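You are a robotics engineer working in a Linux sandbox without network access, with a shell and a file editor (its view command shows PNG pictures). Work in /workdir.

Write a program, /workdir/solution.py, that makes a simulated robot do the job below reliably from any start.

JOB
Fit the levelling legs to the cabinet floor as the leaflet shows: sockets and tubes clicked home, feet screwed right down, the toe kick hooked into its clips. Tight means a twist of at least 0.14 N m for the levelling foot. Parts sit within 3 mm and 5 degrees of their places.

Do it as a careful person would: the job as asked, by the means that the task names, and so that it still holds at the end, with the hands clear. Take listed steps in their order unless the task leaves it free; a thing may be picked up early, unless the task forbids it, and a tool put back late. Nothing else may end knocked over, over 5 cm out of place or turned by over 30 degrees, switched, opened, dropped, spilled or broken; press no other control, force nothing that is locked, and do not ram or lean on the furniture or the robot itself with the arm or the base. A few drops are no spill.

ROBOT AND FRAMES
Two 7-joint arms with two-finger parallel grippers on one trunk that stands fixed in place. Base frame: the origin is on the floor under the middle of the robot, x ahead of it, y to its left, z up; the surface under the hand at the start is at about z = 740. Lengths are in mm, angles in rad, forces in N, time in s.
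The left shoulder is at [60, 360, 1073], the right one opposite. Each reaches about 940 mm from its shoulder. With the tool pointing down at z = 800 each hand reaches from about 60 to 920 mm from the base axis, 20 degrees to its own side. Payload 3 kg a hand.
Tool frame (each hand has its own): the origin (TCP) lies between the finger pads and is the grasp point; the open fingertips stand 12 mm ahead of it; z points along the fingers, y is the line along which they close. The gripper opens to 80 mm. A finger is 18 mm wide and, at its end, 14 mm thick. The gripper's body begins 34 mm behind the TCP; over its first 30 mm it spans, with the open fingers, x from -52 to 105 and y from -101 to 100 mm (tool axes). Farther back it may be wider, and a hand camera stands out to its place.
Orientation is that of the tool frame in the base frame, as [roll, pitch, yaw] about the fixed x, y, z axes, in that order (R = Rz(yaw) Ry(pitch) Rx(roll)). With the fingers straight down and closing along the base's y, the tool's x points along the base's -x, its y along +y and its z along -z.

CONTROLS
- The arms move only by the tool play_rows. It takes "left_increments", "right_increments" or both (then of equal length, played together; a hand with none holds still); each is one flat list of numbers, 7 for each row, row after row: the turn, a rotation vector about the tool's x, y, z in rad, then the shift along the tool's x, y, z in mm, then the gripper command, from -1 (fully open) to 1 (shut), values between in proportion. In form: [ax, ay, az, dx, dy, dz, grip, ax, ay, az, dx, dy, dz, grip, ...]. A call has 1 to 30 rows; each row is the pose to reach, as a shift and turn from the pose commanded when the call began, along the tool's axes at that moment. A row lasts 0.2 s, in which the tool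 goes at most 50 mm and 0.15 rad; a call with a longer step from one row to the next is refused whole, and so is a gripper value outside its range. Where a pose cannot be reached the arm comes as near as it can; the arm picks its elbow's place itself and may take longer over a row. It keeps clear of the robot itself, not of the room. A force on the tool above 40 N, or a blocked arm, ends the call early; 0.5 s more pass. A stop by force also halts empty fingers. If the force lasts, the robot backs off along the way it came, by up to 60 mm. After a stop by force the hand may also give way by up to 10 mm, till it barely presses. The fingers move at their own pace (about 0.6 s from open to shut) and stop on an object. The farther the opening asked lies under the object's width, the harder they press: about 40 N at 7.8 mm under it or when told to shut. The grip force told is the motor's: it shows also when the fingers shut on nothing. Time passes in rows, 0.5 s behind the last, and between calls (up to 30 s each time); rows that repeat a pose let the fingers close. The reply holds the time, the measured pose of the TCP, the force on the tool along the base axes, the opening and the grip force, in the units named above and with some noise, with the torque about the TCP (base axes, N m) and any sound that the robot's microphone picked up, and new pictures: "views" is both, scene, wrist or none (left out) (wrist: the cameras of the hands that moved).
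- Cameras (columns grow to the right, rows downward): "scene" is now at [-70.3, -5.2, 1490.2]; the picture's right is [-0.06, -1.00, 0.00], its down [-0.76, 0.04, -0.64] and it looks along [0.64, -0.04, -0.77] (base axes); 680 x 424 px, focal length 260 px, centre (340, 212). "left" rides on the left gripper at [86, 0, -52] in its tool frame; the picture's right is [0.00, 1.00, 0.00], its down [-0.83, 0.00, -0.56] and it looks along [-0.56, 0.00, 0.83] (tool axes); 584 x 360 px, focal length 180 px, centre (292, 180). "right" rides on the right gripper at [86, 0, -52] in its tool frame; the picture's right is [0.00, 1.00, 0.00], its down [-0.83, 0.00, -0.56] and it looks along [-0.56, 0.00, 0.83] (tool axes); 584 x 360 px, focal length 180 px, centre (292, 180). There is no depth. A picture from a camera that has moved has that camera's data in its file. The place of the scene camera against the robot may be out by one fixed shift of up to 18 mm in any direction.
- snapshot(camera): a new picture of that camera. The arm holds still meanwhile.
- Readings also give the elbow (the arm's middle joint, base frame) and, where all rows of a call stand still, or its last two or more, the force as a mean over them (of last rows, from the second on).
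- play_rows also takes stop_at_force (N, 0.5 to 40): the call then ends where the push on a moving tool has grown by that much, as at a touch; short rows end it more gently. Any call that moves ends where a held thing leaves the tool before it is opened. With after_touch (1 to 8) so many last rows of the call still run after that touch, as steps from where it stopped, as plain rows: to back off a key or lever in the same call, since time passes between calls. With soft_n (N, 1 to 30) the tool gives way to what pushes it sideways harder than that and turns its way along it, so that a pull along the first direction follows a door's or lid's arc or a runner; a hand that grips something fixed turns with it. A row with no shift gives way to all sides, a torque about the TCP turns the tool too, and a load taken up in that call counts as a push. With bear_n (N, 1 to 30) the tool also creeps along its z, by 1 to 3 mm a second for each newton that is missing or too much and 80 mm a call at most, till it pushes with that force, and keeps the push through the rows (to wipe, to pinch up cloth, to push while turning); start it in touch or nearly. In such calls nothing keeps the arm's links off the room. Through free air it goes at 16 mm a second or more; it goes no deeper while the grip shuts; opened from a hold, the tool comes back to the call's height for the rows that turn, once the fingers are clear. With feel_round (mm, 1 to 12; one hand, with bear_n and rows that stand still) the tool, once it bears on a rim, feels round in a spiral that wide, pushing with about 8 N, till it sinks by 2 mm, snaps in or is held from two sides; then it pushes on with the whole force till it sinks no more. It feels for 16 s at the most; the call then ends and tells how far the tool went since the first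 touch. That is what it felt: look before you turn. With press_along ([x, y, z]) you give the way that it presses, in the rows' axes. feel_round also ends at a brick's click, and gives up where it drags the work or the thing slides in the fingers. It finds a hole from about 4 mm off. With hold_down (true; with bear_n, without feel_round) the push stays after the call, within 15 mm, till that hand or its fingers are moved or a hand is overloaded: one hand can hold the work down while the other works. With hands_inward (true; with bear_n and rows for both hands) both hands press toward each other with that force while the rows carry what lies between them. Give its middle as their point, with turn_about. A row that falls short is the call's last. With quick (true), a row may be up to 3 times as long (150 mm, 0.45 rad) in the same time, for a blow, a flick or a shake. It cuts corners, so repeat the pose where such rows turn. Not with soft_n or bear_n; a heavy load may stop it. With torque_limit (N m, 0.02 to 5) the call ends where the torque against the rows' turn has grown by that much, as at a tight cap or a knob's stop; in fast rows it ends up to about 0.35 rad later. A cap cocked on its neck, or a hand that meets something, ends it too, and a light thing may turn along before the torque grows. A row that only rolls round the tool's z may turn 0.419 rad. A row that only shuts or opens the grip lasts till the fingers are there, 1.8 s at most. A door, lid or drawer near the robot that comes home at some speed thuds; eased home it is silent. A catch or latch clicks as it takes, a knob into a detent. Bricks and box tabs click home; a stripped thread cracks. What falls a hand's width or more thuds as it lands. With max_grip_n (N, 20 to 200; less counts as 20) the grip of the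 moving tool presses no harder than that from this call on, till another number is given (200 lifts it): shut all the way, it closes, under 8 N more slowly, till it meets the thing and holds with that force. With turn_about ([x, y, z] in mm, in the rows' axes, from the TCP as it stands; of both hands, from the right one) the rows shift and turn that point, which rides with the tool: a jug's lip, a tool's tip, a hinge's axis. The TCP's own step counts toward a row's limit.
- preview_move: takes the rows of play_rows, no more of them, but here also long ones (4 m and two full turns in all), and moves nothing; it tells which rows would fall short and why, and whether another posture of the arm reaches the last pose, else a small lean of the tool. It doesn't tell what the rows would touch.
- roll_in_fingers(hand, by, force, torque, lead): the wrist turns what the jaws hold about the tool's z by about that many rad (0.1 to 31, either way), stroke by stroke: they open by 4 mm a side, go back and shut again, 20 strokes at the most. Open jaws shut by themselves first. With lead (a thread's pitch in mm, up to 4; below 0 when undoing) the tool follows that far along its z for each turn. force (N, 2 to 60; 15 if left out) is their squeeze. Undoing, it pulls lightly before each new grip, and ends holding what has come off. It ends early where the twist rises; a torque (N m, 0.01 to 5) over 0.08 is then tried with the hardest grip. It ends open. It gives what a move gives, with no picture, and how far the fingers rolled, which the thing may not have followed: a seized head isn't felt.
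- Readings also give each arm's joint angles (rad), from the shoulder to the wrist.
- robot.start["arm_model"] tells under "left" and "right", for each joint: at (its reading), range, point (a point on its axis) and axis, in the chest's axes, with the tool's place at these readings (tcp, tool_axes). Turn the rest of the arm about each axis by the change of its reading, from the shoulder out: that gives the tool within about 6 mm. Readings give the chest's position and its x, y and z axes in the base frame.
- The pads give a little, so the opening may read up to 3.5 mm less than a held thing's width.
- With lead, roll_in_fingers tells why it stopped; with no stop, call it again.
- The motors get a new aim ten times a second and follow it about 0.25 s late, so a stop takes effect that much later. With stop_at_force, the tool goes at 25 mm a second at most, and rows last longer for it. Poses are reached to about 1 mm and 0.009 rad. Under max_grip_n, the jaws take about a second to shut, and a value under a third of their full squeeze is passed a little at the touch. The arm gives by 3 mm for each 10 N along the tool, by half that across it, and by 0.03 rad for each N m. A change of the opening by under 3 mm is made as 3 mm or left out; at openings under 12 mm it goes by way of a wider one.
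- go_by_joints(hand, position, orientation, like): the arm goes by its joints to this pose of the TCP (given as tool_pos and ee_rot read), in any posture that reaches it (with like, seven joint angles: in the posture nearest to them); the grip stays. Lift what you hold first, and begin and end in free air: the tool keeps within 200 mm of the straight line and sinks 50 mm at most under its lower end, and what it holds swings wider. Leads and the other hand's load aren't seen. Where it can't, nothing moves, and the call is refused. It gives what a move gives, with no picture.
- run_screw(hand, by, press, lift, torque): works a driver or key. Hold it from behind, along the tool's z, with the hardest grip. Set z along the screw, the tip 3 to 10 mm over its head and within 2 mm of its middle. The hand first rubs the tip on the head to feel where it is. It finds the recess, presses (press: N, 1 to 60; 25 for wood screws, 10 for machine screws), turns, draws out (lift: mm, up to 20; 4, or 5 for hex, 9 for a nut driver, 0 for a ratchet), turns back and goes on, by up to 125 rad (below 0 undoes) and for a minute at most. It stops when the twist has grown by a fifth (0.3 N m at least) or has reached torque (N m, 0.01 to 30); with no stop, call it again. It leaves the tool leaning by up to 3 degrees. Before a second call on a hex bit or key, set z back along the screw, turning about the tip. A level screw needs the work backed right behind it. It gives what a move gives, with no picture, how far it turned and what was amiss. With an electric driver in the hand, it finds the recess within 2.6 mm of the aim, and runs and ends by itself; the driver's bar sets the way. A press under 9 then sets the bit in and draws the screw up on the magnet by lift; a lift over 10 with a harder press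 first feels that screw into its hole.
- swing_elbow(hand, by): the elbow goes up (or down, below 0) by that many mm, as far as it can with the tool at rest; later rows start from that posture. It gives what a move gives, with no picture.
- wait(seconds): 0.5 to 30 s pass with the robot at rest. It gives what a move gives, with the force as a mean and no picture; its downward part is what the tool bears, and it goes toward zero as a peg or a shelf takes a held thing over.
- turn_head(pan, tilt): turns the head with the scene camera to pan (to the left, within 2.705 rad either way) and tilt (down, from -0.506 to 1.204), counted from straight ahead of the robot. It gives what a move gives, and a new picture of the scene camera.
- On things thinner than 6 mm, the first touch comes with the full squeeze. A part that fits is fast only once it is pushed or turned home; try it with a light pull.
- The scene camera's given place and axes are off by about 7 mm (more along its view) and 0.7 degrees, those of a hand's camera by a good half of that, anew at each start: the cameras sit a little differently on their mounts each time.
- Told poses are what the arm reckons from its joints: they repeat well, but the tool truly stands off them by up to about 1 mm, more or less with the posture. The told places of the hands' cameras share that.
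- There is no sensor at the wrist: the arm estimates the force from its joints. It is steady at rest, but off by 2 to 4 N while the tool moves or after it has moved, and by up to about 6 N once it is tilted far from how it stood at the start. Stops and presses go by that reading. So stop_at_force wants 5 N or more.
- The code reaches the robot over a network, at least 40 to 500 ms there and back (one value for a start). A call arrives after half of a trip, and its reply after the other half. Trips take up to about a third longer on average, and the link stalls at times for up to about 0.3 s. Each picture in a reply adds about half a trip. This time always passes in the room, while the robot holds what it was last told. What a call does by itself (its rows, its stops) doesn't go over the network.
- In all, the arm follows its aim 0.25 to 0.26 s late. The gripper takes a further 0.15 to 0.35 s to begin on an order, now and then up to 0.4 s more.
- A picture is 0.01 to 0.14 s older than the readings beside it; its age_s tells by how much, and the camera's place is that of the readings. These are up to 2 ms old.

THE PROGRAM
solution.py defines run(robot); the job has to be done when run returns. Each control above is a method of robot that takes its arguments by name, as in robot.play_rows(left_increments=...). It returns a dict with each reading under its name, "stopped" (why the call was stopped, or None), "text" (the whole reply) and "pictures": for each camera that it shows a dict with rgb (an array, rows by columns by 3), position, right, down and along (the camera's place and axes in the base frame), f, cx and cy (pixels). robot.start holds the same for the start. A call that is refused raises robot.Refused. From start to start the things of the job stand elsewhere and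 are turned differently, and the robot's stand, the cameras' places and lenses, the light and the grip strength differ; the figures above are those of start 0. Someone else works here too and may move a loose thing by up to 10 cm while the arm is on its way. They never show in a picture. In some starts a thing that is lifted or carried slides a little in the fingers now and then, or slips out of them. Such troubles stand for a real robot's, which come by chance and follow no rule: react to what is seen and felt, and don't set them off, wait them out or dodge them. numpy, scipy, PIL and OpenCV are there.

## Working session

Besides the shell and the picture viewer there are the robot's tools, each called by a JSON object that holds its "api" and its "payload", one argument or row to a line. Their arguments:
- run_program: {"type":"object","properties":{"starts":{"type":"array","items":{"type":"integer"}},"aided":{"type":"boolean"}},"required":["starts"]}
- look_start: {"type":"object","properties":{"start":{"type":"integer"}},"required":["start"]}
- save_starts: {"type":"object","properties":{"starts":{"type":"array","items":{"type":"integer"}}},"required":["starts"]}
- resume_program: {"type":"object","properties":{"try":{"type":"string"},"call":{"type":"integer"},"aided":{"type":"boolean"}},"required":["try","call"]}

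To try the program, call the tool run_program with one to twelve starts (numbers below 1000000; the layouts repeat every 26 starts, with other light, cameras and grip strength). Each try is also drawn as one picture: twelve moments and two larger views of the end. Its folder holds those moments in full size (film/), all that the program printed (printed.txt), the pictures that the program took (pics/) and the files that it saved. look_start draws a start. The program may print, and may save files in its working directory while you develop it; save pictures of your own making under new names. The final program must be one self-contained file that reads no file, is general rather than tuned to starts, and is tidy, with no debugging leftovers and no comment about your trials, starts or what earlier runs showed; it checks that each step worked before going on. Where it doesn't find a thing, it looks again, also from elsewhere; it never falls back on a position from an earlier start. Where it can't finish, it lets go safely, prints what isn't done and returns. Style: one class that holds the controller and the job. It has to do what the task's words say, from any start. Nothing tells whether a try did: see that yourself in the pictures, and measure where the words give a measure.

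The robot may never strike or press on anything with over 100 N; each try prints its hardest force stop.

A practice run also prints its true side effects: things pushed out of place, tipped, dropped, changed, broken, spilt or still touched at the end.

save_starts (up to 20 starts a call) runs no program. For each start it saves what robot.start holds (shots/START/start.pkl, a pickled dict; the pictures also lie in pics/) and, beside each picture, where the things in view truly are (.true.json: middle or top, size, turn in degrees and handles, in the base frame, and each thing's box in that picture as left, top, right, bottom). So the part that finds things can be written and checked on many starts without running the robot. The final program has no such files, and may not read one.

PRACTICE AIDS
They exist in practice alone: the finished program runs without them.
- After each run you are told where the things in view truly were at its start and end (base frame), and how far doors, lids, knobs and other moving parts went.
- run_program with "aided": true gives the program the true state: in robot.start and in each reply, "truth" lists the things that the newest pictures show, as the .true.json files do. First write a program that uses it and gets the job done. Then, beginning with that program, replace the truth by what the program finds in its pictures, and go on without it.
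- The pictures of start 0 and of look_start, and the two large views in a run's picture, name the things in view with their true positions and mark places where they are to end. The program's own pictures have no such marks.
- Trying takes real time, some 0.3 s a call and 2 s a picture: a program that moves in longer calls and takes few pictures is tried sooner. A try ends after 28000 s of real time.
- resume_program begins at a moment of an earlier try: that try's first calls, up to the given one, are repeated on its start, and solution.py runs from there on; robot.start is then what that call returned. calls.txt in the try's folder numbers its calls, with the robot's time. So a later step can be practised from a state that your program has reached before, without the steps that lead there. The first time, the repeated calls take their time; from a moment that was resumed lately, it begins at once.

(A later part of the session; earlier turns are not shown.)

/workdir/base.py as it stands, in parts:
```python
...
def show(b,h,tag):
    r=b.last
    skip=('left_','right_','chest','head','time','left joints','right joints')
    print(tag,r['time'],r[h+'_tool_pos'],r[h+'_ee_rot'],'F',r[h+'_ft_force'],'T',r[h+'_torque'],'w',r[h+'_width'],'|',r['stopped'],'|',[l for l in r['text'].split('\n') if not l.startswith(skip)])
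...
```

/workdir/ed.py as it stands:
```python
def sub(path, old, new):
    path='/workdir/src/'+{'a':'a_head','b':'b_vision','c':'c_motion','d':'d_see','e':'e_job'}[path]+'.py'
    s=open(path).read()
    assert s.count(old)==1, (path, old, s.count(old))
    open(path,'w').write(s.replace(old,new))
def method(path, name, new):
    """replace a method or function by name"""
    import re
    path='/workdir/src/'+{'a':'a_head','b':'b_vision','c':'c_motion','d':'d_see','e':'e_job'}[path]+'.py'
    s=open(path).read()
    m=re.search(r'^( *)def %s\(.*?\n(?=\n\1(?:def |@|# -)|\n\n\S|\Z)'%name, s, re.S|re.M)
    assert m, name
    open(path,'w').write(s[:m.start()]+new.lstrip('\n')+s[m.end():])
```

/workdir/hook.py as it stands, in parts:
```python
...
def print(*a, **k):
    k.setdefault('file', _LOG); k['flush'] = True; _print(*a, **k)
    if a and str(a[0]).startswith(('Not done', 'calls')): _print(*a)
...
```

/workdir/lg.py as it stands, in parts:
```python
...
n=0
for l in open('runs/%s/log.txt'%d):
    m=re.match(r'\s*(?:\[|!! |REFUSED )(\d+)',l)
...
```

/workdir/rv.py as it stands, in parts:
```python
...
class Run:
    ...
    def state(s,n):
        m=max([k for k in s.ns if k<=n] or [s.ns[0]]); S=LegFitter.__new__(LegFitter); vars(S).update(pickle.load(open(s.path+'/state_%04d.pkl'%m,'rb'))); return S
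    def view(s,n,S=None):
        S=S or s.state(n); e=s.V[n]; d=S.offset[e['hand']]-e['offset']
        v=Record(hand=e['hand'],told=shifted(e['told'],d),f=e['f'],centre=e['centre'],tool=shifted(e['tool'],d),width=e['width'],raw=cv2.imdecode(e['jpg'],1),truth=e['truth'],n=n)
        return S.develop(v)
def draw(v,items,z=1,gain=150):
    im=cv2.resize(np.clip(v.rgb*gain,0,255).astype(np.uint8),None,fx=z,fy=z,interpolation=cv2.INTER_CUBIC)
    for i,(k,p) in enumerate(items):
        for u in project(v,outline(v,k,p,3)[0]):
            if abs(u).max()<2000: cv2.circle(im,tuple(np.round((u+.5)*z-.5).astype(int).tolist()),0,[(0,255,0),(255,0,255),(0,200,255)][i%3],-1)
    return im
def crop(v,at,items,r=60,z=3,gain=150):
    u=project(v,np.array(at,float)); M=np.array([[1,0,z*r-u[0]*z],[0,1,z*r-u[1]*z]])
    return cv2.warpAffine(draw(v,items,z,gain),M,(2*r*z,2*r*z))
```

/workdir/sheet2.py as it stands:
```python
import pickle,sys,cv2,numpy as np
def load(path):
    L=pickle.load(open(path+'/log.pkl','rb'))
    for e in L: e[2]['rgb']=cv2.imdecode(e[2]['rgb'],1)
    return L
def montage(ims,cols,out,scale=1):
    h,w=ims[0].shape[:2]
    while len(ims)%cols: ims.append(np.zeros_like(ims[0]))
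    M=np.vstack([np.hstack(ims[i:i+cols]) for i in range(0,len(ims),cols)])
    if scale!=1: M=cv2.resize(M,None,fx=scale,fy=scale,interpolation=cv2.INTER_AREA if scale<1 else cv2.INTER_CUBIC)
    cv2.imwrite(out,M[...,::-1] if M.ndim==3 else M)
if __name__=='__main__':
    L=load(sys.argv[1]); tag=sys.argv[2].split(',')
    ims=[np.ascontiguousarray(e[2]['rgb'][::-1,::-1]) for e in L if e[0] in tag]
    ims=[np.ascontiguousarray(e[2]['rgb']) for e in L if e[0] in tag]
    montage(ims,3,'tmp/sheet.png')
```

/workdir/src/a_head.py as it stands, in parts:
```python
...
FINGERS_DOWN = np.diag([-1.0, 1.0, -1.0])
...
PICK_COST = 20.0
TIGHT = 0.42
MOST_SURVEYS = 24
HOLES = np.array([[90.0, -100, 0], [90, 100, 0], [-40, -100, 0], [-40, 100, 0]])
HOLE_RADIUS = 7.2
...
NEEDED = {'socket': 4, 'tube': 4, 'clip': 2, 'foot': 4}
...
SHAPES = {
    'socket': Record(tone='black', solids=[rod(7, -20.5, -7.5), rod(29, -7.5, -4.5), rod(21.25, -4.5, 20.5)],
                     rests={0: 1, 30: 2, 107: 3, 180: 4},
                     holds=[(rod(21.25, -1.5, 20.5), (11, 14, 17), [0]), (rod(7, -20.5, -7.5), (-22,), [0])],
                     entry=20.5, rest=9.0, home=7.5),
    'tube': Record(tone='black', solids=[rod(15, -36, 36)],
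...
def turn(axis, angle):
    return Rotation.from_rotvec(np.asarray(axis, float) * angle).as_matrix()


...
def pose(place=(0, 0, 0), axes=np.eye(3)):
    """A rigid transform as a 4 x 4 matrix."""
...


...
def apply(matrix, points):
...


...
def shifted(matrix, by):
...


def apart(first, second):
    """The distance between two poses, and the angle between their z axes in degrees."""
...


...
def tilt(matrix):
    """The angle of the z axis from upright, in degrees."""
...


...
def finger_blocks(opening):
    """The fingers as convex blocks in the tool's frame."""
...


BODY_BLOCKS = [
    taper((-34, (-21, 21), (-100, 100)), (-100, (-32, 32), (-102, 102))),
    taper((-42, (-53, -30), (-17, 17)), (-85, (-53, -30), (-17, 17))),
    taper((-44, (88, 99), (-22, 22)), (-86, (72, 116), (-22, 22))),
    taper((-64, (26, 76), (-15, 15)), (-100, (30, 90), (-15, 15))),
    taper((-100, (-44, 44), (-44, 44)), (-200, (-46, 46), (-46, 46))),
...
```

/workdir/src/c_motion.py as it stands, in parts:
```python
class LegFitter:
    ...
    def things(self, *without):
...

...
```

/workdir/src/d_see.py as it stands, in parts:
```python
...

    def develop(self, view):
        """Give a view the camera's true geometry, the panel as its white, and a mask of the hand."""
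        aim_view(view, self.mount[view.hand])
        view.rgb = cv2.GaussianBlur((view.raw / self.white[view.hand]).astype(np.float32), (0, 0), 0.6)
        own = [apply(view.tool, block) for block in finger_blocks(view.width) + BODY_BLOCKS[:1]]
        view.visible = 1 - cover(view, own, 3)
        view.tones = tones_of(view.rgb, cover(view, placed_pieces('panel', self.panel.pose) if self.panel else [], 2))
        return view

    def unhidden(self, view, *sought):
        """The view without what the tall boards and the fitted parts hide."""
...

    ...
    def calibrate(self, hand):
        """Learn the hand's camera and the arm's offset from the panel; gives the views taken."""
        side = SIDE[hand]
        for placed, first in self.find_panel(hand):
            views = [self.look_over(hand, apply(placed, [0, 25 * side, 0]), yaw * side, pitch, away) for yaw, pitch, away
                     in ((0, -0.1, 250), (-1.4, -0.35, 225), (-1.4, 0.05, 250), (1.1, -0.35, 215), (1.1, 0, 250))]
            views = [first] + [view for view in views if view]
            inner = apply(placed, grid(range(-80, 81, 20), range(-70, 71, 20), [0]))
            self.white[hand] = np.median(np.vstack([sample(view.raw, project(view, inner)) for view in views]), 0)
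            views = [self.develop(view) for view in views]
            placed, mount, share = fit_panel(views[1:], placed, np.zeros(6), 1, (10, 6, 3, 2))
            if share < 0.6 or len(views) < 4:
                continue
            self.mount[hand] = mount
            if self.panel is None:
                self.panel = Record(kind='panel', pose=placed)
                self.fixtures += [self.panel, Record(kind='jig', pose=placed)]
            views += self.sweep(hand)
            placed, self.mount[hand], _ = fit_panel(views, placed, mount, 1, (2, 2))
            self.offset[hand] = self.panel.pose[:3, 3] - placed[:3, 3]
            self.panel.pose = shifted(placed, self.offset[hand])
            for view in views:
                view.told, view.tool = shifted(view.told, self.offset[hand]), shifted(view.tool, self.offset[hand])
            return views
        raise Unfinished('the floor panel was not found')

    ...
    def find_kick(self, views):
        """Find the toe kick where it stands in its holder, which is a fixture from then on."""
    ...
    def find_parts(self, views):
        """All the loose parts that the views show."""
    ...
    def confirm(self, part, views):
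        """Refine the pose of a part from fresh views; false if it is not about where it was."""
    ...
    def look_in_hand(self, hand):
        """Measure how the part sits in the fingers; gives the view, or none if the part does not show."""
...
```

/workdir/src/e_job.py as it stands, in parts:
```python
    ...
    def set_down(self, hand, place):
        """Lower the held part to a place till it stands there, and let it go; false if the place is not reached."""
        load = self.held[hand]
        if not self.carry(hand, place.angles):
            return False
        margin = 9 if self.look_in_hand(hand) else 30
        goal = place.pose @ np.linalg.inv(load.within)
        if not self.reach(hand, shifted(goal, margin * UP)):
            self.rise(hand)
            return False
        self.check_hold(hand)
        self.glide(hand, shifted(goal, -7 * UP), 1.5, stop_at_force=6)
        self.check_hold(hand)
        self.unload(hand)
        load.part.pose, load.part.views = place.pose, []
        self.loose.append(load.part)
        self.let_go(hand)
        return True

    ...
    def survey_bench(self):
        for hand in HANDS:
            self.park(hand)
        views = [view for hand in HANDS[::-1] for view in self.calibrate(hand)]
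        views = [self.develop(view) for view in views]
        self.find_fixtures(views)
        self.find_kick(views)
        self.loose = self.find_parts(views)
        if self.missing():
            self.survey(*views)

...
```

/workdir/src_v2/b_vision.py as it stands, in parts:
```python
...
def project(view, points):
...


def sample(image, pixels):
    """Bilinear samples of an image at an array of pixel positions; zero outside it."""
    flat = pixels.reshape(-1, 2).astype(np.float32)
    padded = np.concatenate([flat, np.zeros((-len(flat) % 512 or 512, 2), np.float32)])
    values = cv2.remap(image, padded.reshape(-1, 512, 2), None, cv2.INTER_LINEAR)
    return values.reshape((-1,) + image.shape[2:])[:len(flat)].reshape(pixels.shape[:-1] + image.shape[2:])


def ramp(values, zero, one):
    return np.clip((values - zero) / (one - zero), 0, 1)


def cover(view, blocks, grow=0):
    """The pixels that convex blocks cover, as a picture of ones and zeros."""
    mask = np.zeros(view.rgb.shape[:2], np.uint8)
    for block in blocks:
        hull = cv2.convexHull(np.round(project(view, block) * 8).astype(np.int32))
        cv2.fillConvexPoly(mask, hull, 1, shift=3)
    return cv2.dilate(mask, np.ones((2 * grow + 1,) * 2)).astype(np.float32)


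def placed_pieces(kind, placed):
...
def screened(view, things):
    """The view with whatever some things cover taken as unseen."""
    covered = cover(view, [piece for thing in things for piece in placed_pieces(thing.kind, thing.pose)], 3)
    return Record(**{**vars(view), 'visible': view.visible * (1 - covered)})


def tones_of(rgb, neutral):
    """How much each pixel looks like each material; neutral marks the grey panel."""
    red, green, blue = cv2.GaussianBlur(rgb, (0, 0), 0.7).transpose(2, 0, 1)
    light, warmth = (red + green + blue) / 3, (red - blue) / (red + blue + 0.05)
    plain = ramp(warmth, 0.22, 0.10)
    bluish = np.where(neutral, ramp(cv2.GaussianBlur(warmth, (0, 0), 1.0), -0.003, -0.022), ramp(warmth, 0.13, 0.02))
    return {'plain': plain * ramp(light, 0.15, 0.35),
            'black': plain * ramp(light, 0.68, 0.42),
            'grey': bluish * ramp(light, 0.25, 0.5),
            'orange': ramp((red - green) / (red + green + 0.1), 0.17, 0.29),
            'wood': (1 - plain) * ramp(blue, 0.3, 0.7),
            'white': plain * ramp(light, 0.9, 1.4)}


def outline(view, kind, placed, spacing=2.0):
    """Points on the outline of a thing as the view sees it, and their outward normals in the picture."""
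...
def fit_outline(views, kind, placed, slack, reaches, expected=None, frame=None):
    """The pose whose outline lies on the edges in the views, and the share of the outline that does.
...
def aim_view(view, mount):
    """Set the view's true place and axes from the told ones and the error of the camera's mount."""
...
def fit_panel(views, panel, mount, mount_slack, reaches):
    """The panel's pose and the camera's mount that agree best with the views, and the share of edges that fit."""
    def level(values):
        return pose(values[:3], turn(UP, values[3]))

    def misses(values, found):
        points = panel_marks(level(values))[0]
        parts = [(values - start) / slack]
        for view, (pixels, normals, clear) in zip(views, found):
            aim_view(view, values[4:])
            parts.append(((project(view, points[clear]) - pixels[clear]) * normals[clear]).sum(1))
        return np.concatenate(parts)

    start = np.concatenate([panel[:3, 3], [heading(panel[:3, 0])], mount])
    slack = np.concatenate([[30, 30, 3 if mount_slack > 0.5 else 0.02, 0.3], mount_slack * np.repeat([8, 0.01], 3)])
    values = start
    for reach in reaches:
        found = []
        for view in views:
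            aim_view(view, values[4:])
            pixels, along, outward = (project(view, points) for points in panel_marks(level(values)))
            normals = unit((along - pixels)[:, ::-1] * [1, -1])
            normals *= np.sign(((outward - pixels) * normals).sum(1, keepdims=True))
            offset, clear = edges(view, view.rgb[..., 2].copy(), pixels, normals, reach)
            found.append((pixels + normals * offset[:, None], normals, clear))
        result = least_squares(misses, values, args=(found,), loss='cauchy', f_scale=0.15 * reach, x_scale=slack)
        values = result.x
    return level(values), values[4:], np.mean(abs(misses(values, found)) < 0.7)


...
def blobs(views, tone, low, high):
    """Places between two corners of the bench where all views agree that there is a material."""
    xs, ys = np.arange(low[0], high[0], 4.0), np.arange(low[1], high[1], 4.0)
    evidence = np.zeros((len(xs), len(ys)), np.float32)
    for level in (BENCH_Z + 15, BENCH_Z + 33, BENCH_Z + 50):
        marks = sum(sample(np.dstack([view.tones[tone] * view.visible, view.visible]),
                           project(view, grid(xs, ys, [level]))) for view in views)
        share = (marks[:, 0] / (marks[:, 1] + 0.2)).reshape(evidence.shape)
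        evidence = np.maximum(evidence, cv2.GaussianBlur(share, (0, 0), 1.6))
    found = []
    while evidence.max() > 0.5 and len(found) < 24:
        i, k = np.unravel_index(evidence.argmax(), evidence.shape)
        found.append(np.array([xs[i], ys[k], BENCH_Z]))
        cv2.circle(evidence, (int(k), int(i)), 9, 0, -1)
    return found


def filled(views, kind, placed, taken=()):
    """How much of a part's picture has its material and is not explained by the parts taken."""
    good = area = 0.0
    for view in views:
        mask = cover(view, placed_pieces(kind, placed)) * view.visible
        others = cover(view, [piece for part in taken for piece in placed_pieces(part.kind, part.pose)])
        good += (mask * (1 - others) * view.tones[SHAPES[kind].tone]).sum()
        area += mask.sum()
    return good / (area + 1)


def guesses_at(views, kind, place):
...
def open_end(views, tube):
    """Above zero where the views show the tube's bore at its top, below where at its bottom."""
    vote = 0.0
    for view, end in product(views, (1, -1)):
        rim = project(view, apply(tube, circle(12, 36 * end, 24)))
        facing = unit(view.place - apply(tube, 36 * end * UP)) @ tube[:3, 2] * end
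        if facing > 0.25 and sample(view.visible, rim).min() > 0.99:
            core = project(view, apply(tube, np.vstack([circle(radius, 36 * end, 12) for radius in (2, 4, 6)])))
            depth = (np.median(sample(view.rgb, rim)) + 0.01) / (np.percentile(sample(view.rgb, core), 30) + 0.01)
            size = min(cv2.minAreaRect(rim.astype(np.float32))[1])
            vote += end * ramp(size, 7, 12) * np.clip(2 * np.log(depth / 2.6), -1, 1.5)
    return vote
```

```bash
cd /workdir && cat > tmp/c1.py <<'E'
exec(open('rv.py').read())
def tpose(t):
    k=t['name'].split()[-1]; return k
ims=[]
for run,n,kind in (('017_start8',175,'tube'),('017_start8',167,'tube'),('017_start9',153,'tube'),('017_start9',165,'tube'),('017_start13',352,'tube'),('017_start5',216,'tube'),('017_start14',551,'foot'),('017_start4',508,'tube')):
    R=Run('runs/'+run); S=R.state(n); v=R.view(n)
    P=[p for p in S.loose if p.kind==kind]; 
    p=min(P,key=lambda p:np.linalg.norm(project(v,p.pose[:3,3])-[292,200])); u=S.unhidden(v,p)
    sh=fit_outline([u],kind,p.pose,[1,1,1,.01,.01,.01],(4,2,2)); print(run,n,round(sh[1],2),round(filled([u],kind,sh[0]),2),S.white[v.hand])
    a=crop(v,p.pose[:3,3],[(kind,sh[0])],r=60,z=3); t=Record(**{**vars(v),'rgb':np.dstack([v.tones[SHAPES[kind].tone]*(.3+.7*u.visible)]*3)})
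    ims.append(np.vstack([a,crop(t,p.pose[:3,3],[],r=60,z=3,gain=255)[::2,::2].repeat(2,1)[:, :360]]))
    del R
cv2.imwrite('tmp/o.png',np.vstack([np.hstack(ims[:4]),np.hstack(ims[4:])])[...,::-1])
E
python3 tmp/c1.py
```

```text
017_start8 175 0.47 0.53 [131. 133. 130.]
017_start8 167 0.6 0.63 [131. 133. 130.]
017_start9 153 0.67 0.53 [132. 124. 116.]
017_start9 165 0.72 0.5 [132. 124. 116.]
017_start13 352 0.64 0.47 [127. 128. 124.]
017_start5 216 0.48 0.67 [133. 137. 138.]
017_start14 551 0.7 0.45 [129. 124. 120.]
017_start4 508 0.72 0.64 [114. 117. 112.]
```

View /workdir/tmp/o.png

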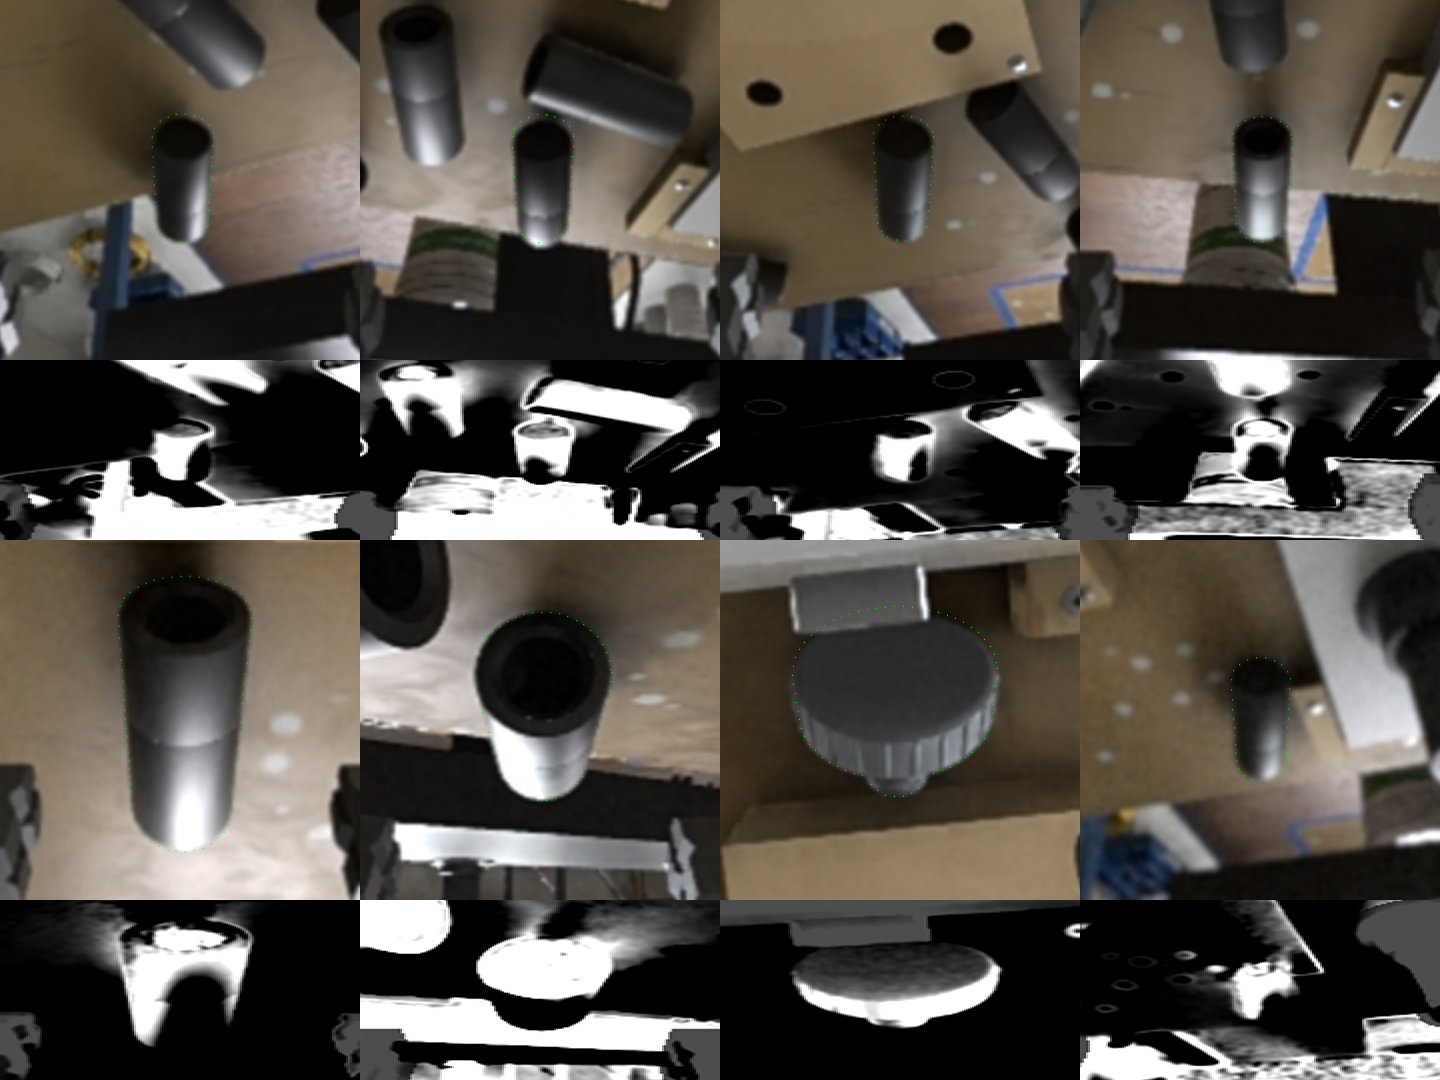

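```bash
cd /workdir && cat > tmp/c1.py <<'E'
exec(open('rv.py').read())
ims=[]
for run,n,kind in (('017_start2',452,'foot'),('017_start2',534,'foot'),('017_start5',598,'foot'),('017_start14',495,'foot'),('017_start14',280,'tube'),('017_start9',126,'socket')):
    R=Run('runs/'+run); S=R.state(n); v=R.view(n)
    t=min([t for t in v.truth if t['name'].endswith(kind)],key=lambda t:np.linalg.norm(t['centre']-v.tool[:3,3]))
    p=pose(np.array(t['centre'])+[0,0,-1.5])
    a=crop(v,p[:3,3],[(kind,p)],r=115,z=2); tv=Record(**{**vars(v),'rgb':np.dstack([v.tones[SHAPES[kind].tone]*(.3+.7*v.visible)]*3)})
    ims.append(np.vstack([a[60:400],crop(tv,p[:3,3],[],r=115,z=2,gain=255)[60:400]])); print(t['tilt'],np.linalg.inv(v.tool)[:3]@[*p[:3,3],1])
cv2.imwrite('tmp/o.png',np.vstack([np.hstack(ims[:3]),np.hstack(ims[3:])])[...,::-1])
E
python3 tmp/c1.py
```

```text
1 [-1.19  0.51 17.58]
1 [-1.37  0.25 14.07]
1 [-1.03 -0.06 14.68]
0 [-0.27 -0.16 17.48]
1 [ 0.67  0.04 25.49]
1 [-2.53  0.95 27.34]
```

View /workdir/tmp/o.png

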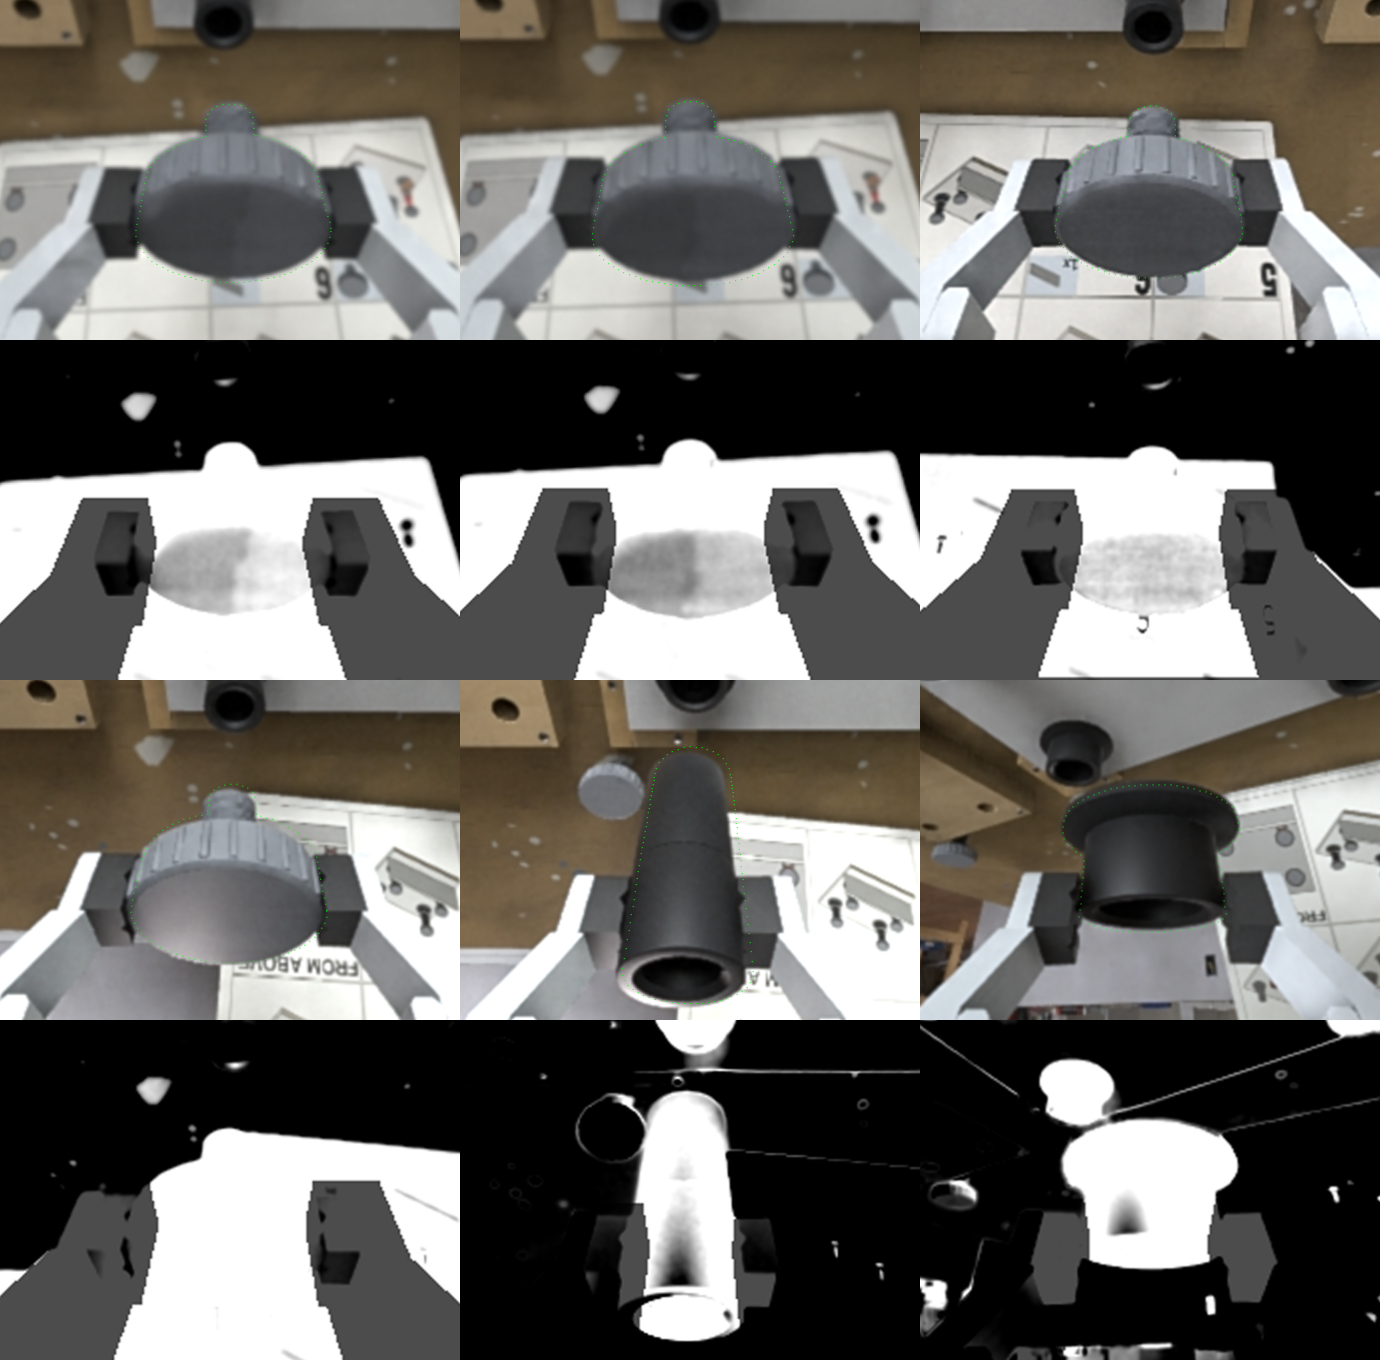

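```bash
cd /workdir && cat > mkset.py <<'E'
# builds tmp/set/<run>.pkl : cases of confirm, in-hand and survey, with their pictures
exec(open('rv.py').read())
os.makedirs('tmp/set',exist_ok=True)
def tc(kind,p): return apply(p,[10.3,0,0]) if kind=='clip' else apply(p,[0,5,0]) if kind=='kick' else p[:3,3]
def truth(e,kind,c):
    T=[t for t in e['truth'] or [] if t['name'].endswith(kind if kind!='kick' else 'board')]
    return min(T,key=lambda t:np.linalg.norm(c-t['centre'])) if T else None
for run in sys.argv[1:]:
    R=Run('runs/'+run); log='runs/%s/log.txt'%run; log=log if os.path.exists(log) else log.replace('log','printed')
    cases=[]; seen={}; ns=sorted(R.V); last=None; surveys=0
    for l in open(log):
        m=re.match(r'\s*\[(\d+) \d+s\] (\w+) (.*)',l)
        if not m: continue
        n,name,rest=int(m.group(1)),m.group(2),m.group(3)
        if name=='plan' and rest!='NONE': last=rest.replace(' ROUGH','').split()[1]
        if name=='confirm' and n in R.V:
            kind=rest.split()[1]; S=R.state(n); e=R.V[n]; v=R.view(n)
            P=[p for p in S.things() if p.kind==kind and all(p is not q for q in S.fitted)]
            if not P: continue
            pair=n-2 in R.V and abs(R.V[n-2]['tool'][:3,:3]-e['tool'][:3,:3]).max()<0.03 and np.linalg.norm(R.V[n-2]['tool'][:3,3]-e['tool'][:3,3])>10
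            aim=apply(e['tool'],[0,0,50])
            p=min(P,key=lambda p:np.linalg.norm(p.pose[:3,3]-aim) if pair else np.linalg.norm(project(v,p.pose[:3,3])-[292,180]))
            t=truth(e,kind,tc(kind,p.pose))
            key=(kind,pair,*np.round(e['tool'][:3,3]/15),*np.round(p.pose[:3,3]/15))
            if t is None or key in seen: continue
            seen[key]=1; cases.append(dict(type='confirm',n=n,views=[n-2,n] if pair else [n],kind=kind,pose=p.pose,truth=t,state=S,old=rest))
        if name=='look_in_hand' and n in R.V:
            e=R.V[n]; kind=e.get('kind',last); t=truth(e,kind,e['tool'][:3,3]); S=R.state(n)
            if t is None: continue
            nom=e.get('nominal')
            if nom is None:
                if t['tilt']>3 or kind in('clip','kick'): continue
                nom=pose([0,0,(np.linalg.inv(e['tool'])@[*t['centre'],1])[2]+1.5],FINGERS_DOWN)
                if tilt(e['tool'])<175: continue
            key=(kind,'h',*np.round(e['tool'][:3,3]/8))
            if key in seen: continue
            seen[key]=1; cases.append(dict(type='hand',n=n,views=[n],kind=kind,nominal=nom,truth=t,state=S,old=rest))
        if name=='find_parts' and surveys<4:
            vs=[k for k in ns if k<=n and (k>n-31 or not surveys)]; surveys+=1
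            T={(t['name'],*t['centre']):t for k in vs for t in R.V[k]['truth'] or []}
            cases.append(dict(type='survey',n=n,views=vs,truth=list(T.values()),state=R.state(n),old=rest))
    use={k for c in cases for k in c['views']}
    pickle.dump((cases,{k:R.V[k] for k in use}),open('tmp/set/%s.pkl'%run,'wb')); print(run,[sum(c['type']==t for c in cases) for t in('confirm','hand','survey')],len(use))
    del R
E
python3 mkset.py 013_start1 013_start6 013_start25 017_start{2,3,4,5,8,9,13,14}; du -sh tmp/set
```

```text
013_start1 [27, 26, 4] 142
013_start6 [14, 10, 4] 98
013_start25 [27, 22, 2] 107
017_start2 [24, 24, 1] 91
017_start3 [27, 21, 4] 133
017_start4 [36, 16, 4] 135
017_start5 [25, 23, 3] 120
017_start8 [21, 11, 4] 110
017_start9 [24, 9, 4] 111
017_start13 [22, 13, 4] 111
017_start14 [26, 22, 4] 134
353M	tmp/set
```

```bash
cd /workdir && python3 - <<'E'
import sys; sys.path.insert(0,'/workdir')
from ed import *
method('b','sample','''
def sample(image, pixels):
    """Bilinear samples, from 0 to 1, of an image of bytes at an array of pixel positions; zero outside it."""
    flat = pixels.reshape(-1, 2).astype(np.float32)
    padded = np.concatenate([flat, np.zeros((-len(flat) % 512 or 512, 2), np.float32)])
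    values = cv2.remap(image, padded.reshape(-1, 512, 2), None, cv2.INTER_LINEAR) / np.float32(255)
    return values.reshape((-1,) + image.shape[2:])[:len(flat)].reshape(pixels.shape[:-1] + image.shape[2:])


def as_bytes(values):
    return np.round(255 * np.clip(values, 0, 1)).astype(np.uint8)
''')
method('b','cover','''
def cover(view, blocks, grow=0):
    """The pixels that convex blocks cover, as a mask of bytes."""
    mask = np.zeros(view.raw.shape[:2], np.uint8)
    for block in blocks:
        hull = cv2.convexHull(np.round(project(view, block) * 8).astype(np.int32))
        cv2.fillConvexPoly(mask, hull, 255, shift=3)
    return cv2.dilate(mask, np.ones((2 * grow + 1,) * 2))
''')
sub('b',"view.visible * (1 - covered)","view.visible & ~covered")
method('b','tones_of','''
def tones_of(rgb, neutral):
    """How much each pixel looks like each material; neutral marks the grey panel, whose colour counts as 1."""
    red, green, blue = cv2.GaussianBlur(rgb, (0, 0), 0.9).transpose(2, 0, 1)
    light, warmth = (red + green + blue) / 3, (red - blue) / (red + blue + 0.05)
    plain = ramp(warmth, 0.22, 0.10)
    bluish = np.where(neutral, ramp(cv2.GaussianBlur(warmth, (0, 0), 1.0), -0.003, -0.022), ramp(warmth, 0.13, 0.02))
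    tones = {'plain': plain * ramp(light, 0.15, 0.35),
             'black': plain * ramp(light, 0.68, 0.42),
             'grey': bluish * ramp(light, 0.25, 0.5),
             'orange': ramp((red - green) / (red + green + 0.1), 0.17, 0.29),
             'wood': (1 - plain) * ramp(blue, 0.3, 0.7),
             'white': plain * ramp(light, 0.9, 1.4)}
    return {name: as_bytes(tone) for name, tone in tones.items()}
''')
method('b','edges','''
def edges(view, tone, pixels, normals, reach):
    """How far out along each normal the best edge lies, and where that is a clear, visible one.

    An edge counts for the fall in a material's tone across it, and for any contrast that runs its way.
    """
    offsets = np.arange(-reach - 2, reach + 2.1, 0.25)
    line, at = pixels[:, None] + normals[:, None] * offsets[:, None], offsets[2:-2]
    profile, colours = sample(tone, line), sample(view.rgb, line)
    along = normals[:, None, ::-1] * [1, -1]
    change = np.linalg.norm(colours[:, :-4] - colours[:, 4:], axis=2)
    drift = np.linalg.norm(sample(view.rgb, line[:, 2:-2] + along) - sample(view.rgb, line[:, 2:-2] - along), axis=2)
    contrast = np.clip((change - K1 * drift) / (colours[:, 2:-2].mean(2) + K2), 0, K3)
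    strength = profile[:, :-4] - profile[:, 4:] + K4 * contrast
    peak = (strength * (1 - 0.4 * (at / reach) ** 2))[:, 6:-6].argmax(1) + 6
    near = abs(at - at[peak][:, None]) < 1.6
    weight = np.clip(change * near - 0.6 * (change * near).max(1, keepdims=True), 0, None) + 1e-9 * near
    hidden = ((sample(view.visible, line)[:, 2:-2] < 0.99) & near).any(1)
    return (weight * at).sum(1) / weight.sum(1), (strength[np.arange(len(peak)), peak] > K5) & ~hidden
''')
sub('a','TIGHT = 0.42\n','TIGHT = 0.42\nK1, K2, K3, K4, K5 = 0.75, 0.1, 0.5, 0.6, 0.12\n')
sub('b',"edges(view, view.rgb[..., 2].copy(), pixels, normals, reach)","edges(view, view.tones['blue'], pixels, normals, reach)")
sub('b',"""             'white': plain * ramp(light, 0.9, 1.4)}""","""             'white': plain * ramp(light, 0.9, 1.4),
             'blue': blue / 1.3}""")
sub('b',"np.dstack([view.tones[tone] * view.visible, view.visible])","np.dstack([view.tones[tone] & view.visible, view.visible])")
method('b','filled','''
def filled(views, kind, placed, taken=()):
    """How much of a part's picture has its material and is not explained by the parts taken."""
    good = area = 0
    for view in views:
        mask = cover(view, placed_pieces(kind, placed)) & view.visible
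        others = cover(view, [piece for part in taken for piece in placed_pieces(part.kind, part.pose)])
        good += (mask & ~others & view.tones[SHAPES[kind].tone]).sum()
        area += mask.sum()
    return good / (area + 255)
''')
sub('b',"(np.median(sample(view.rgb, rim)) + 0.01) / (np.percentile(sample(view.rgb, core), 30) + 0.01)","(np.median(sample(view.rgb, rim)) + 0.005) / (np.percentile(sample(view.rgb, core), 30) + 0.005)")
method('d','develop','''
    def develop(self, view):
        """Give a view the camera's true geometry, the panel as its middle grey, and a mask of the hand."""
        aim_view(view, self.mount[view.hand])
        balanced = (view.raw / self.white[view.hand]).astype(np.float32)
        view.rgb = as_bytes(cv2.GaussianBlur(balanced / 2, (0, 0), 0.6))
        view.visible = ~cover(view, [apply(view.tool, block) for block in finger_blocks(view.width) + BODY_BLOCKS[:1]], 3)
        view.tones = tones_of(balanced, cover(view, placed_pieces('panel', self.panel.pose) if self.panel else [], 2))
        return view
''')
sub('d',"self.white[hand] = np.median(np.vstack(","self.white[hand] = 255 * np.median(np.vstack(")
s=open('rv.py').read().replace("np.clip(v.rgb*gain,0,255)","np.clip(v.rgb*(gain/127.5),0,255)"); open('rv.py','w').write(s)
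E
cat > ev.py <<'E'
# offline evaluation: ev.py confirm|hand|survey [NAME=value ...]
import os; os.environ['OMP_NUM_THREADS']=os.environ['OPENBLAS_NUM_THREADS']='1'
import pickle,time,sys,glob,re,copy,multiprocessing as mp
SRC=os.environ.get('SRC','src')
exec(''.join(open(SRC+'/%s.py'%n).read() for n in('a_head','b_vision','c_motion','d_see','e_job')))
cv2.setNumThreads(1); np.set_printoptions(precision=1,suppress=True,linewidth=190)
for a in sys.argv[2:]: exec(a)
ONLY=os.environ.get('ONLY','')
def tc(kind,p): return apply(p,[10.3,0,0]) if kind=='clip' else apply(p,[0,5,0]) if kind=='kick' else p[:3,3]
def mk(S,e):
    d=S.offset[e['hand']]-e['offset']
    return S.develop(Record(hand=e['hand'],told=shifted(e['told'],d),f=e['f'],centre=e['centre'],tool=shifted(e['tool'],d),width=e['width'],raw=cv2.imdecode(e['jpg'],1),n=e['n']))
def job(path):
    cases,V=pickle.load(open(path,'rb')); out=[]; run=os.path.basename(path)[:-4]; rng=np.random.default_rng(1); mode=sys.argv[1]
    for c in cases:
        if c['type']!=mode.rstrip('-+'): continue
        S=c['state']; vs=[mk(S,V[k]) for k in c['views']]
        if c['type']=='survey':
            S.find_kick(vs); F=S.find_parts(vs); res=[]
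            T=[t for t in c['truth'] if t['name'].split()[-1] in NEEDED and all(np.linalg.norm(tc(p.kind,p.pose)-t['centre'])>6 for p in S.fitted) and t['centre'][2]>700]
            for p in F:
                t=min([t for t in T if t['name'].endswith(p.kind)] or [dict(centre=np.zeros(3),tilt=0)],key=lambda t:np.linalg.norm(tc(p.kind,p.pose)-t['centre']))
                e=np.linalg.norm(tc(p.kind,p.pose)-t['centre']+[0,0,1.5]); dt=abs(tilt(p.pose)-t['tilt']); dt=min(dt,abs(180-tilt(p.pose)-t['tilt'])) if p.kind=='tube' else dt
                res.append((p.kind,e,dt)); 
            miss=[(t['name'].split()[-1],t['centre'],t['tilt']) for t in T if all(np.linalg.norm(tc(p.kind,p.pose)-t['centre'])>8 or not t['name'].endswith(p.kind) for p in F)]
            out.append((run,c['n'],res,miss,S.kick is not None)); continue
        kind=c['kind']; t=c['truth']
        if c['type']=='confirm':
            part=min([p for p in S.things() if p.kind==kind],key=lambda p:apart(p.pose,c['pose'])[0]); keep=part.pose,getattr(part,'vote',0); part.views=[]
            there=np.linalg.norm(tc(kind,part.pose)-t['centre'])<10 and min(abs(tilt(part.pose)-t['tilt']),abs(180-tilt(part.pose)-t['tilt']))<15
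            if mode[-1]=='-':
                a=rng.uniform(0,7); part.pose=shifted(part.pose,rng.uniform(25,70)*np.array([np.cos(a),np.sin(a),0])); there=False
            if mode[-1]=='+':
                a=rng.uniform(0,7); part.pose=shifted(part.pose,rng.uniform(4,10)*np.array([np.cos(a),np.sin(a),0]))
            ok=S.confirm(part,vs); P=part.pose; part.pose,part.vote=keep; part.views=[]
            if mode[-1]=='-': t=min([t for t in V[c['n']]['truth'] if t['name'].endswith(kind if kind!='kick' else 'board')],key=lambda t:np.linalg.norm(tc(kind,P)-t['centre']))
        else:
            v=vs[0]; S.look=lambda hand:v; nom=c['nominal']; there=True
            if mode[-1]=='+': nom=pose([rng.uniform(-5,5),0,rng.uniform(-5,5)],turn([0,1,0],rng.uniform(-.2,.2)*(kind!='kick')))@nom
            S.held={v.hand:Record(part=Record(kind=kind),within=nom)}; ok=S.look_in_hand(v.hand) is not None; P=v.tool@S.held[v.hand].within; del S.look
        dt=tilt(P)-t['tilt']; dt=min(dt,180-tilt(P)-t['tilt'],key=abs) if kind=='tube' else dt
        out.append((run,c['n'],kind,len(vs),there,ok,tc(kind,P)-t['centre'],dt))
    return out
if __name__=='__main__':
    t0=time.time()
    with mp.Pool(2) as pool: O=sum(pool.map(job,[p for p in sorted(glob.glob('tmp/set/*.pkl')) if re.search(ONLY,p)],1),[])
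    if sys.argv[1]=='survey':
        A=[r for o in O for r in o[2]]; print('parts',len(A),'bad',sum(r[1]>5 or r[2]>10 for r in A),'missed',sum(len(o[3]) for o in O),'rms %.2f'%np.sqrt(np.mean([r[1]**2 for r in A if r[1]<5])),'no kick',sum(not o[4] for o in O))
        for o in O:
            bad=['%s e%.0f dt%.0f'%r for r in o[2] if r[1]>5 or r[2]>10]
            if bad or o[3]: print(' ',o[0][4:],o[1],bad,o[3])
    else:
        for run in {o[0] for o in O}:
            E=[o[6] for o in O if o[0]==run and o[4] and o[5]]; m=np.median(E,0) if E else np.array([0,0,-1.5])
            for o in O:
                if o[0]==run: o[6][:]-=m
        for kind in ('socket','tube','clip','foot','kick'):
          for nv in (1,2):
            K=[o for o in O if o[2]==kind and o[3]==nv]; G=[o for o in K if o[4] and o[5]]
            if K: print(kind,nv,'n',len(K),'rejected',[(o[0][9:],o[1]) for o in K if o[4] and not o[5]][:8],'false',[(o[0][9:],o[1]) for o in K if not o[4] and o[5] and (np.linalg.norm(o[6])>5 or abs(o[7])>10)][:8],
                'rms %.2f dt %.1f'%(np.sqrt(np.mean([o[6]@o[6] for o in G] or [0])),np.sqrt(np.mean([o[7]**2 for o in G] or [0]))),'big',['%s:%d %.0f/%.0f'%(o[0][9:],o[1],np.linalg.norm(o[6]),o[7]) for o in G if np.linalg.norm(o[6])>3.2 or abs(o[7])>4][:8])
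    print('%.0fs'%(time.time()-t0))
E
SRC=src_v2 python3 ev.py confirm; python3 ev.py confirm; SRC=src_v2 python3 ev.py hand; python3 ev.py hand
```

```text
socket 2 n 56 rejected [] false [] rms 1.10 dt 1.2 big ['9:55 0/-8']
tube 1 n 68 rejected [('25', 180), ('25', 184), ('25', 186), ('13', 166), ('13', 462), ('13', 466), ('13', 768), ('13', 966)] false [('9', 730)] rms 4.94 dt 0.3 big ['1:211 5/0', '25:188 6/-0', '6:145 4/0', '6:147 4/0', '6:149 7/-0', '6:151 8/-0', '14:173 12/-0', '2:190 7/0']
tube 2 n 103 rejected [('13', 352), ('14', 175), ('4', 414), ('8', 366), ('8', 639), ('9', 311), ('9', 349), ('9', 963)] false [('9', 576)] rms 2.86 dt 0.4 big ['3:403 4/0', '4:244 6/0', '4:320 3/-0', '4:416 5/0', '4:592 6/0', '4:1222 7/0', '5:415 3/-0', '8:179 3/0']
clip 2 n 15 rejected [] false [] rms 1.13 dt 0.4 big []
foot 2 n 28 rejected [('14', 551), ('14', 588)] false [] rms 1.23 dt 0.5 big []
kick 2 n 3 rejected [] false [] rms 2.64 dt 0.5 big []
4s
socket 2 n 56 rejected [] false [] rms 1.09 dt 1.2 big ['9:55 0/-8']
tube 1 n 68 rejected [('25', 180), ('25', 184), ('25', 186), ('13', 166), ('13', 462), ('13', 466), ('13', 768), ('13', 966)] false [('9', 730)] rms 5.14 dt 0.4 big ['1:211 5/0', '25:188 10/0', '6:145 4/0', '6:147 4/0', '6:149 7/-0', '6:151 9/-0', '14:173 12/-0', '2:190 5/0']
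tube 2 n 103 rejected [('13', 352), ('14', 175), ('4', 414), ('5', 216), ('8', 366), ('8', 639), ('9', 311), ('9', 349)] false [('9', 576)] rms 2.88 dt 0.5 big ['3:403 4/0', '4:244 7/0', '4:416 5/0', '4:592 6/0', '4:1222 7/0', '5:415 4/-0', '8:179 3/-0', '8:195 8/-0']
clip 2 n 15 rejected [] false [] rms 1.03 dt 0.4 big []
foot 2 n 28 rejected [('14', 551), ('14', 588)] false [] rms 1.14 dt 1.2 big ['5:550 1/-6']
kick 2 n 3 rejected [] false [] rms 1.75 dt 0.4 big []
5s
socket 1 n 53 rejected [] false [] rms 1.26 dt 1.1 big []
tube 1 n 94 rejected [('25', 347)] false [] rms 1.69 dt 1.4 big ['1:398 4/6', '25:349 5/-1', '3:251 4/1', '8:328 4/2']
clip 1 n 15 rejected [] false [] rms 1.24 dt 0.6 big []
foot 1 n 32 rejected [('1', 630), ('14', 495), ('2', 452), ('2', 515), ('5', 598)] false [] rms 1.19 dt 0.8 big []
kick 1 n 3 rejected [] false [] rms 4.49 dt 0.8 big ['1:894 7/1']
6s
socket 1 n 53 rejected [] false [] rms 1.26 dt 1.1 big []
tube 1 n 94 rejected [('25', 347)] false [] rms 1.66 dt 1.3 big ['25:349 4/-1', '8:328 6/1']
clip 1 n 15 rejected [] false [] rms 1.22 dt 0.5 big []
foot 1 n 32 rejected [('1', 630)] false [] rms 1.25 dt 1.0 big []
kick 1 n 3 rejected [] false [] rms 4.53 dt 0.8 big ['1:894 7/1']
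5s
```

```bash
cd /workdir && cat > show.py <<'E'
# show.py mode run:n ...
import sys; args=sys.argv[2:]; sys.argv=sys.argv[:2]
exec(open('ev.py').read().split("if __name__")[0])
from rv import draw,crop
ims=[]
for a in args:
    r,n=a.split(':'); cases,V=pickle.load(open(glob.glob('tmp/set/*_start%s.pkl'%r)[-1] if '_' not in r else 'tmp/set/%s.pkl'%r,'rb')); c=[c for c in cases if c['n']==int(n) and c['type']==sys.argv[1]][0]
    S=c['state']; vs=[mk(S,V[k]) for k in c['views']]; kind=c['kind']
    if c['type']=='confirm':
        part=min([p for p in S.things() if p.kind==kind],key=lambda p:apart(p.pose,c['pose'])[0]); part.views=[]; P0=part.pose; ok=S.confirm(part,vs); P=part.pose; us=[S.unhidden(v,part) for v in vs]
    else:
        v=vs[0]; S.look=lambda hand:v; S.held={v.hand:Record(part=Record(kind=kind),within=c['nominal'])}; P0=v.tool@c['nominal']; ok=S.look_in_hand(v.hand) is not None; P=v.tool@S.held[v.hand].within; us=vs
    print(a,ok,'prior',tc(kind,P0)-c['truth']['centre'],'now',tc(kind,P)-c['truth']['centre'],'t',round(tilt(P)),c['truth']['tilt'],'share %.2f %.2f fill %.2f'%(fit_outline(us,kind,P0,[1e-4]*6,(2,))[1],fit_outline(us,kind,P,[1e-4]*6,(2,))[1],filled(us,kind,P)))
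    for v in vs[-int(os.environ.get('NV',2)):]:
        d=np.linalg.norm(v.place-P[:3,3]); z=int(np.clip(d/45,1,5)); ims.append(crop(v,P[:3,3],[(kind,P),(kind,P0)],r=180//z,z=z))
ims=[cv2.resize(i,(360,360)) for i in ims]; ims+=[np.zeros_like(ims[0])]*(-len(ims)%4)
cv2.imwrite('tmp/o.png',np.vstack([np.hstack(ims[i:i+4]) for i in range(0,len(ims),4)])[...,::-1])
E
python3 show.py confirm 4:244 4:416 4:592 8:195 25:188 6:151 14:173 9:311
```

```text
4:244 True prior [ 1.08 -1.1  -0.49] now [-0.4  -8.52 -1.4 ] t 90 90 share 0.46 0.66 fill 0.84
4:416 True prior [-3.45 -1.34 -2.82] now [-4.11 -0.64 -4.18] t 90 90 share 0.70 0.72 fill 0.70
4:592 True prior [-4.46 -1.25 -2.99] now [-4.92 -0.83 -4.55] t 90 90 share 0.66 0.73 fill 0.72
8:195 True prior [ 1.28  1.6  -2.54] now [ 5.44 -5.21 -1.57] t 90 90 share 0.42 0.40 fill 0.71
25:188 True prior [ 3.   -3.48 -2.72] now [ 5.15 -6.63 -5.12] t 90 90 share 0.92 0.96 fill 0.75
6:151 True prior [ 2.66 -4.85 -4.84] now [ 3.44 -6.24 -6.21] t 90 90 share 0.89 0.89 fill 0.82
14:173 True prior [ 1.72 -1.16 -1.81] now [-9.36 -7.96 -2.28] t 90 90 share 0.65 0.66 fill 0.81
9:311 False prior [-0.89  0.63 -2.07] now [-0.89  0.63 -2.07] t 90 90 share 0.91 0.91 fill 0.56
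```

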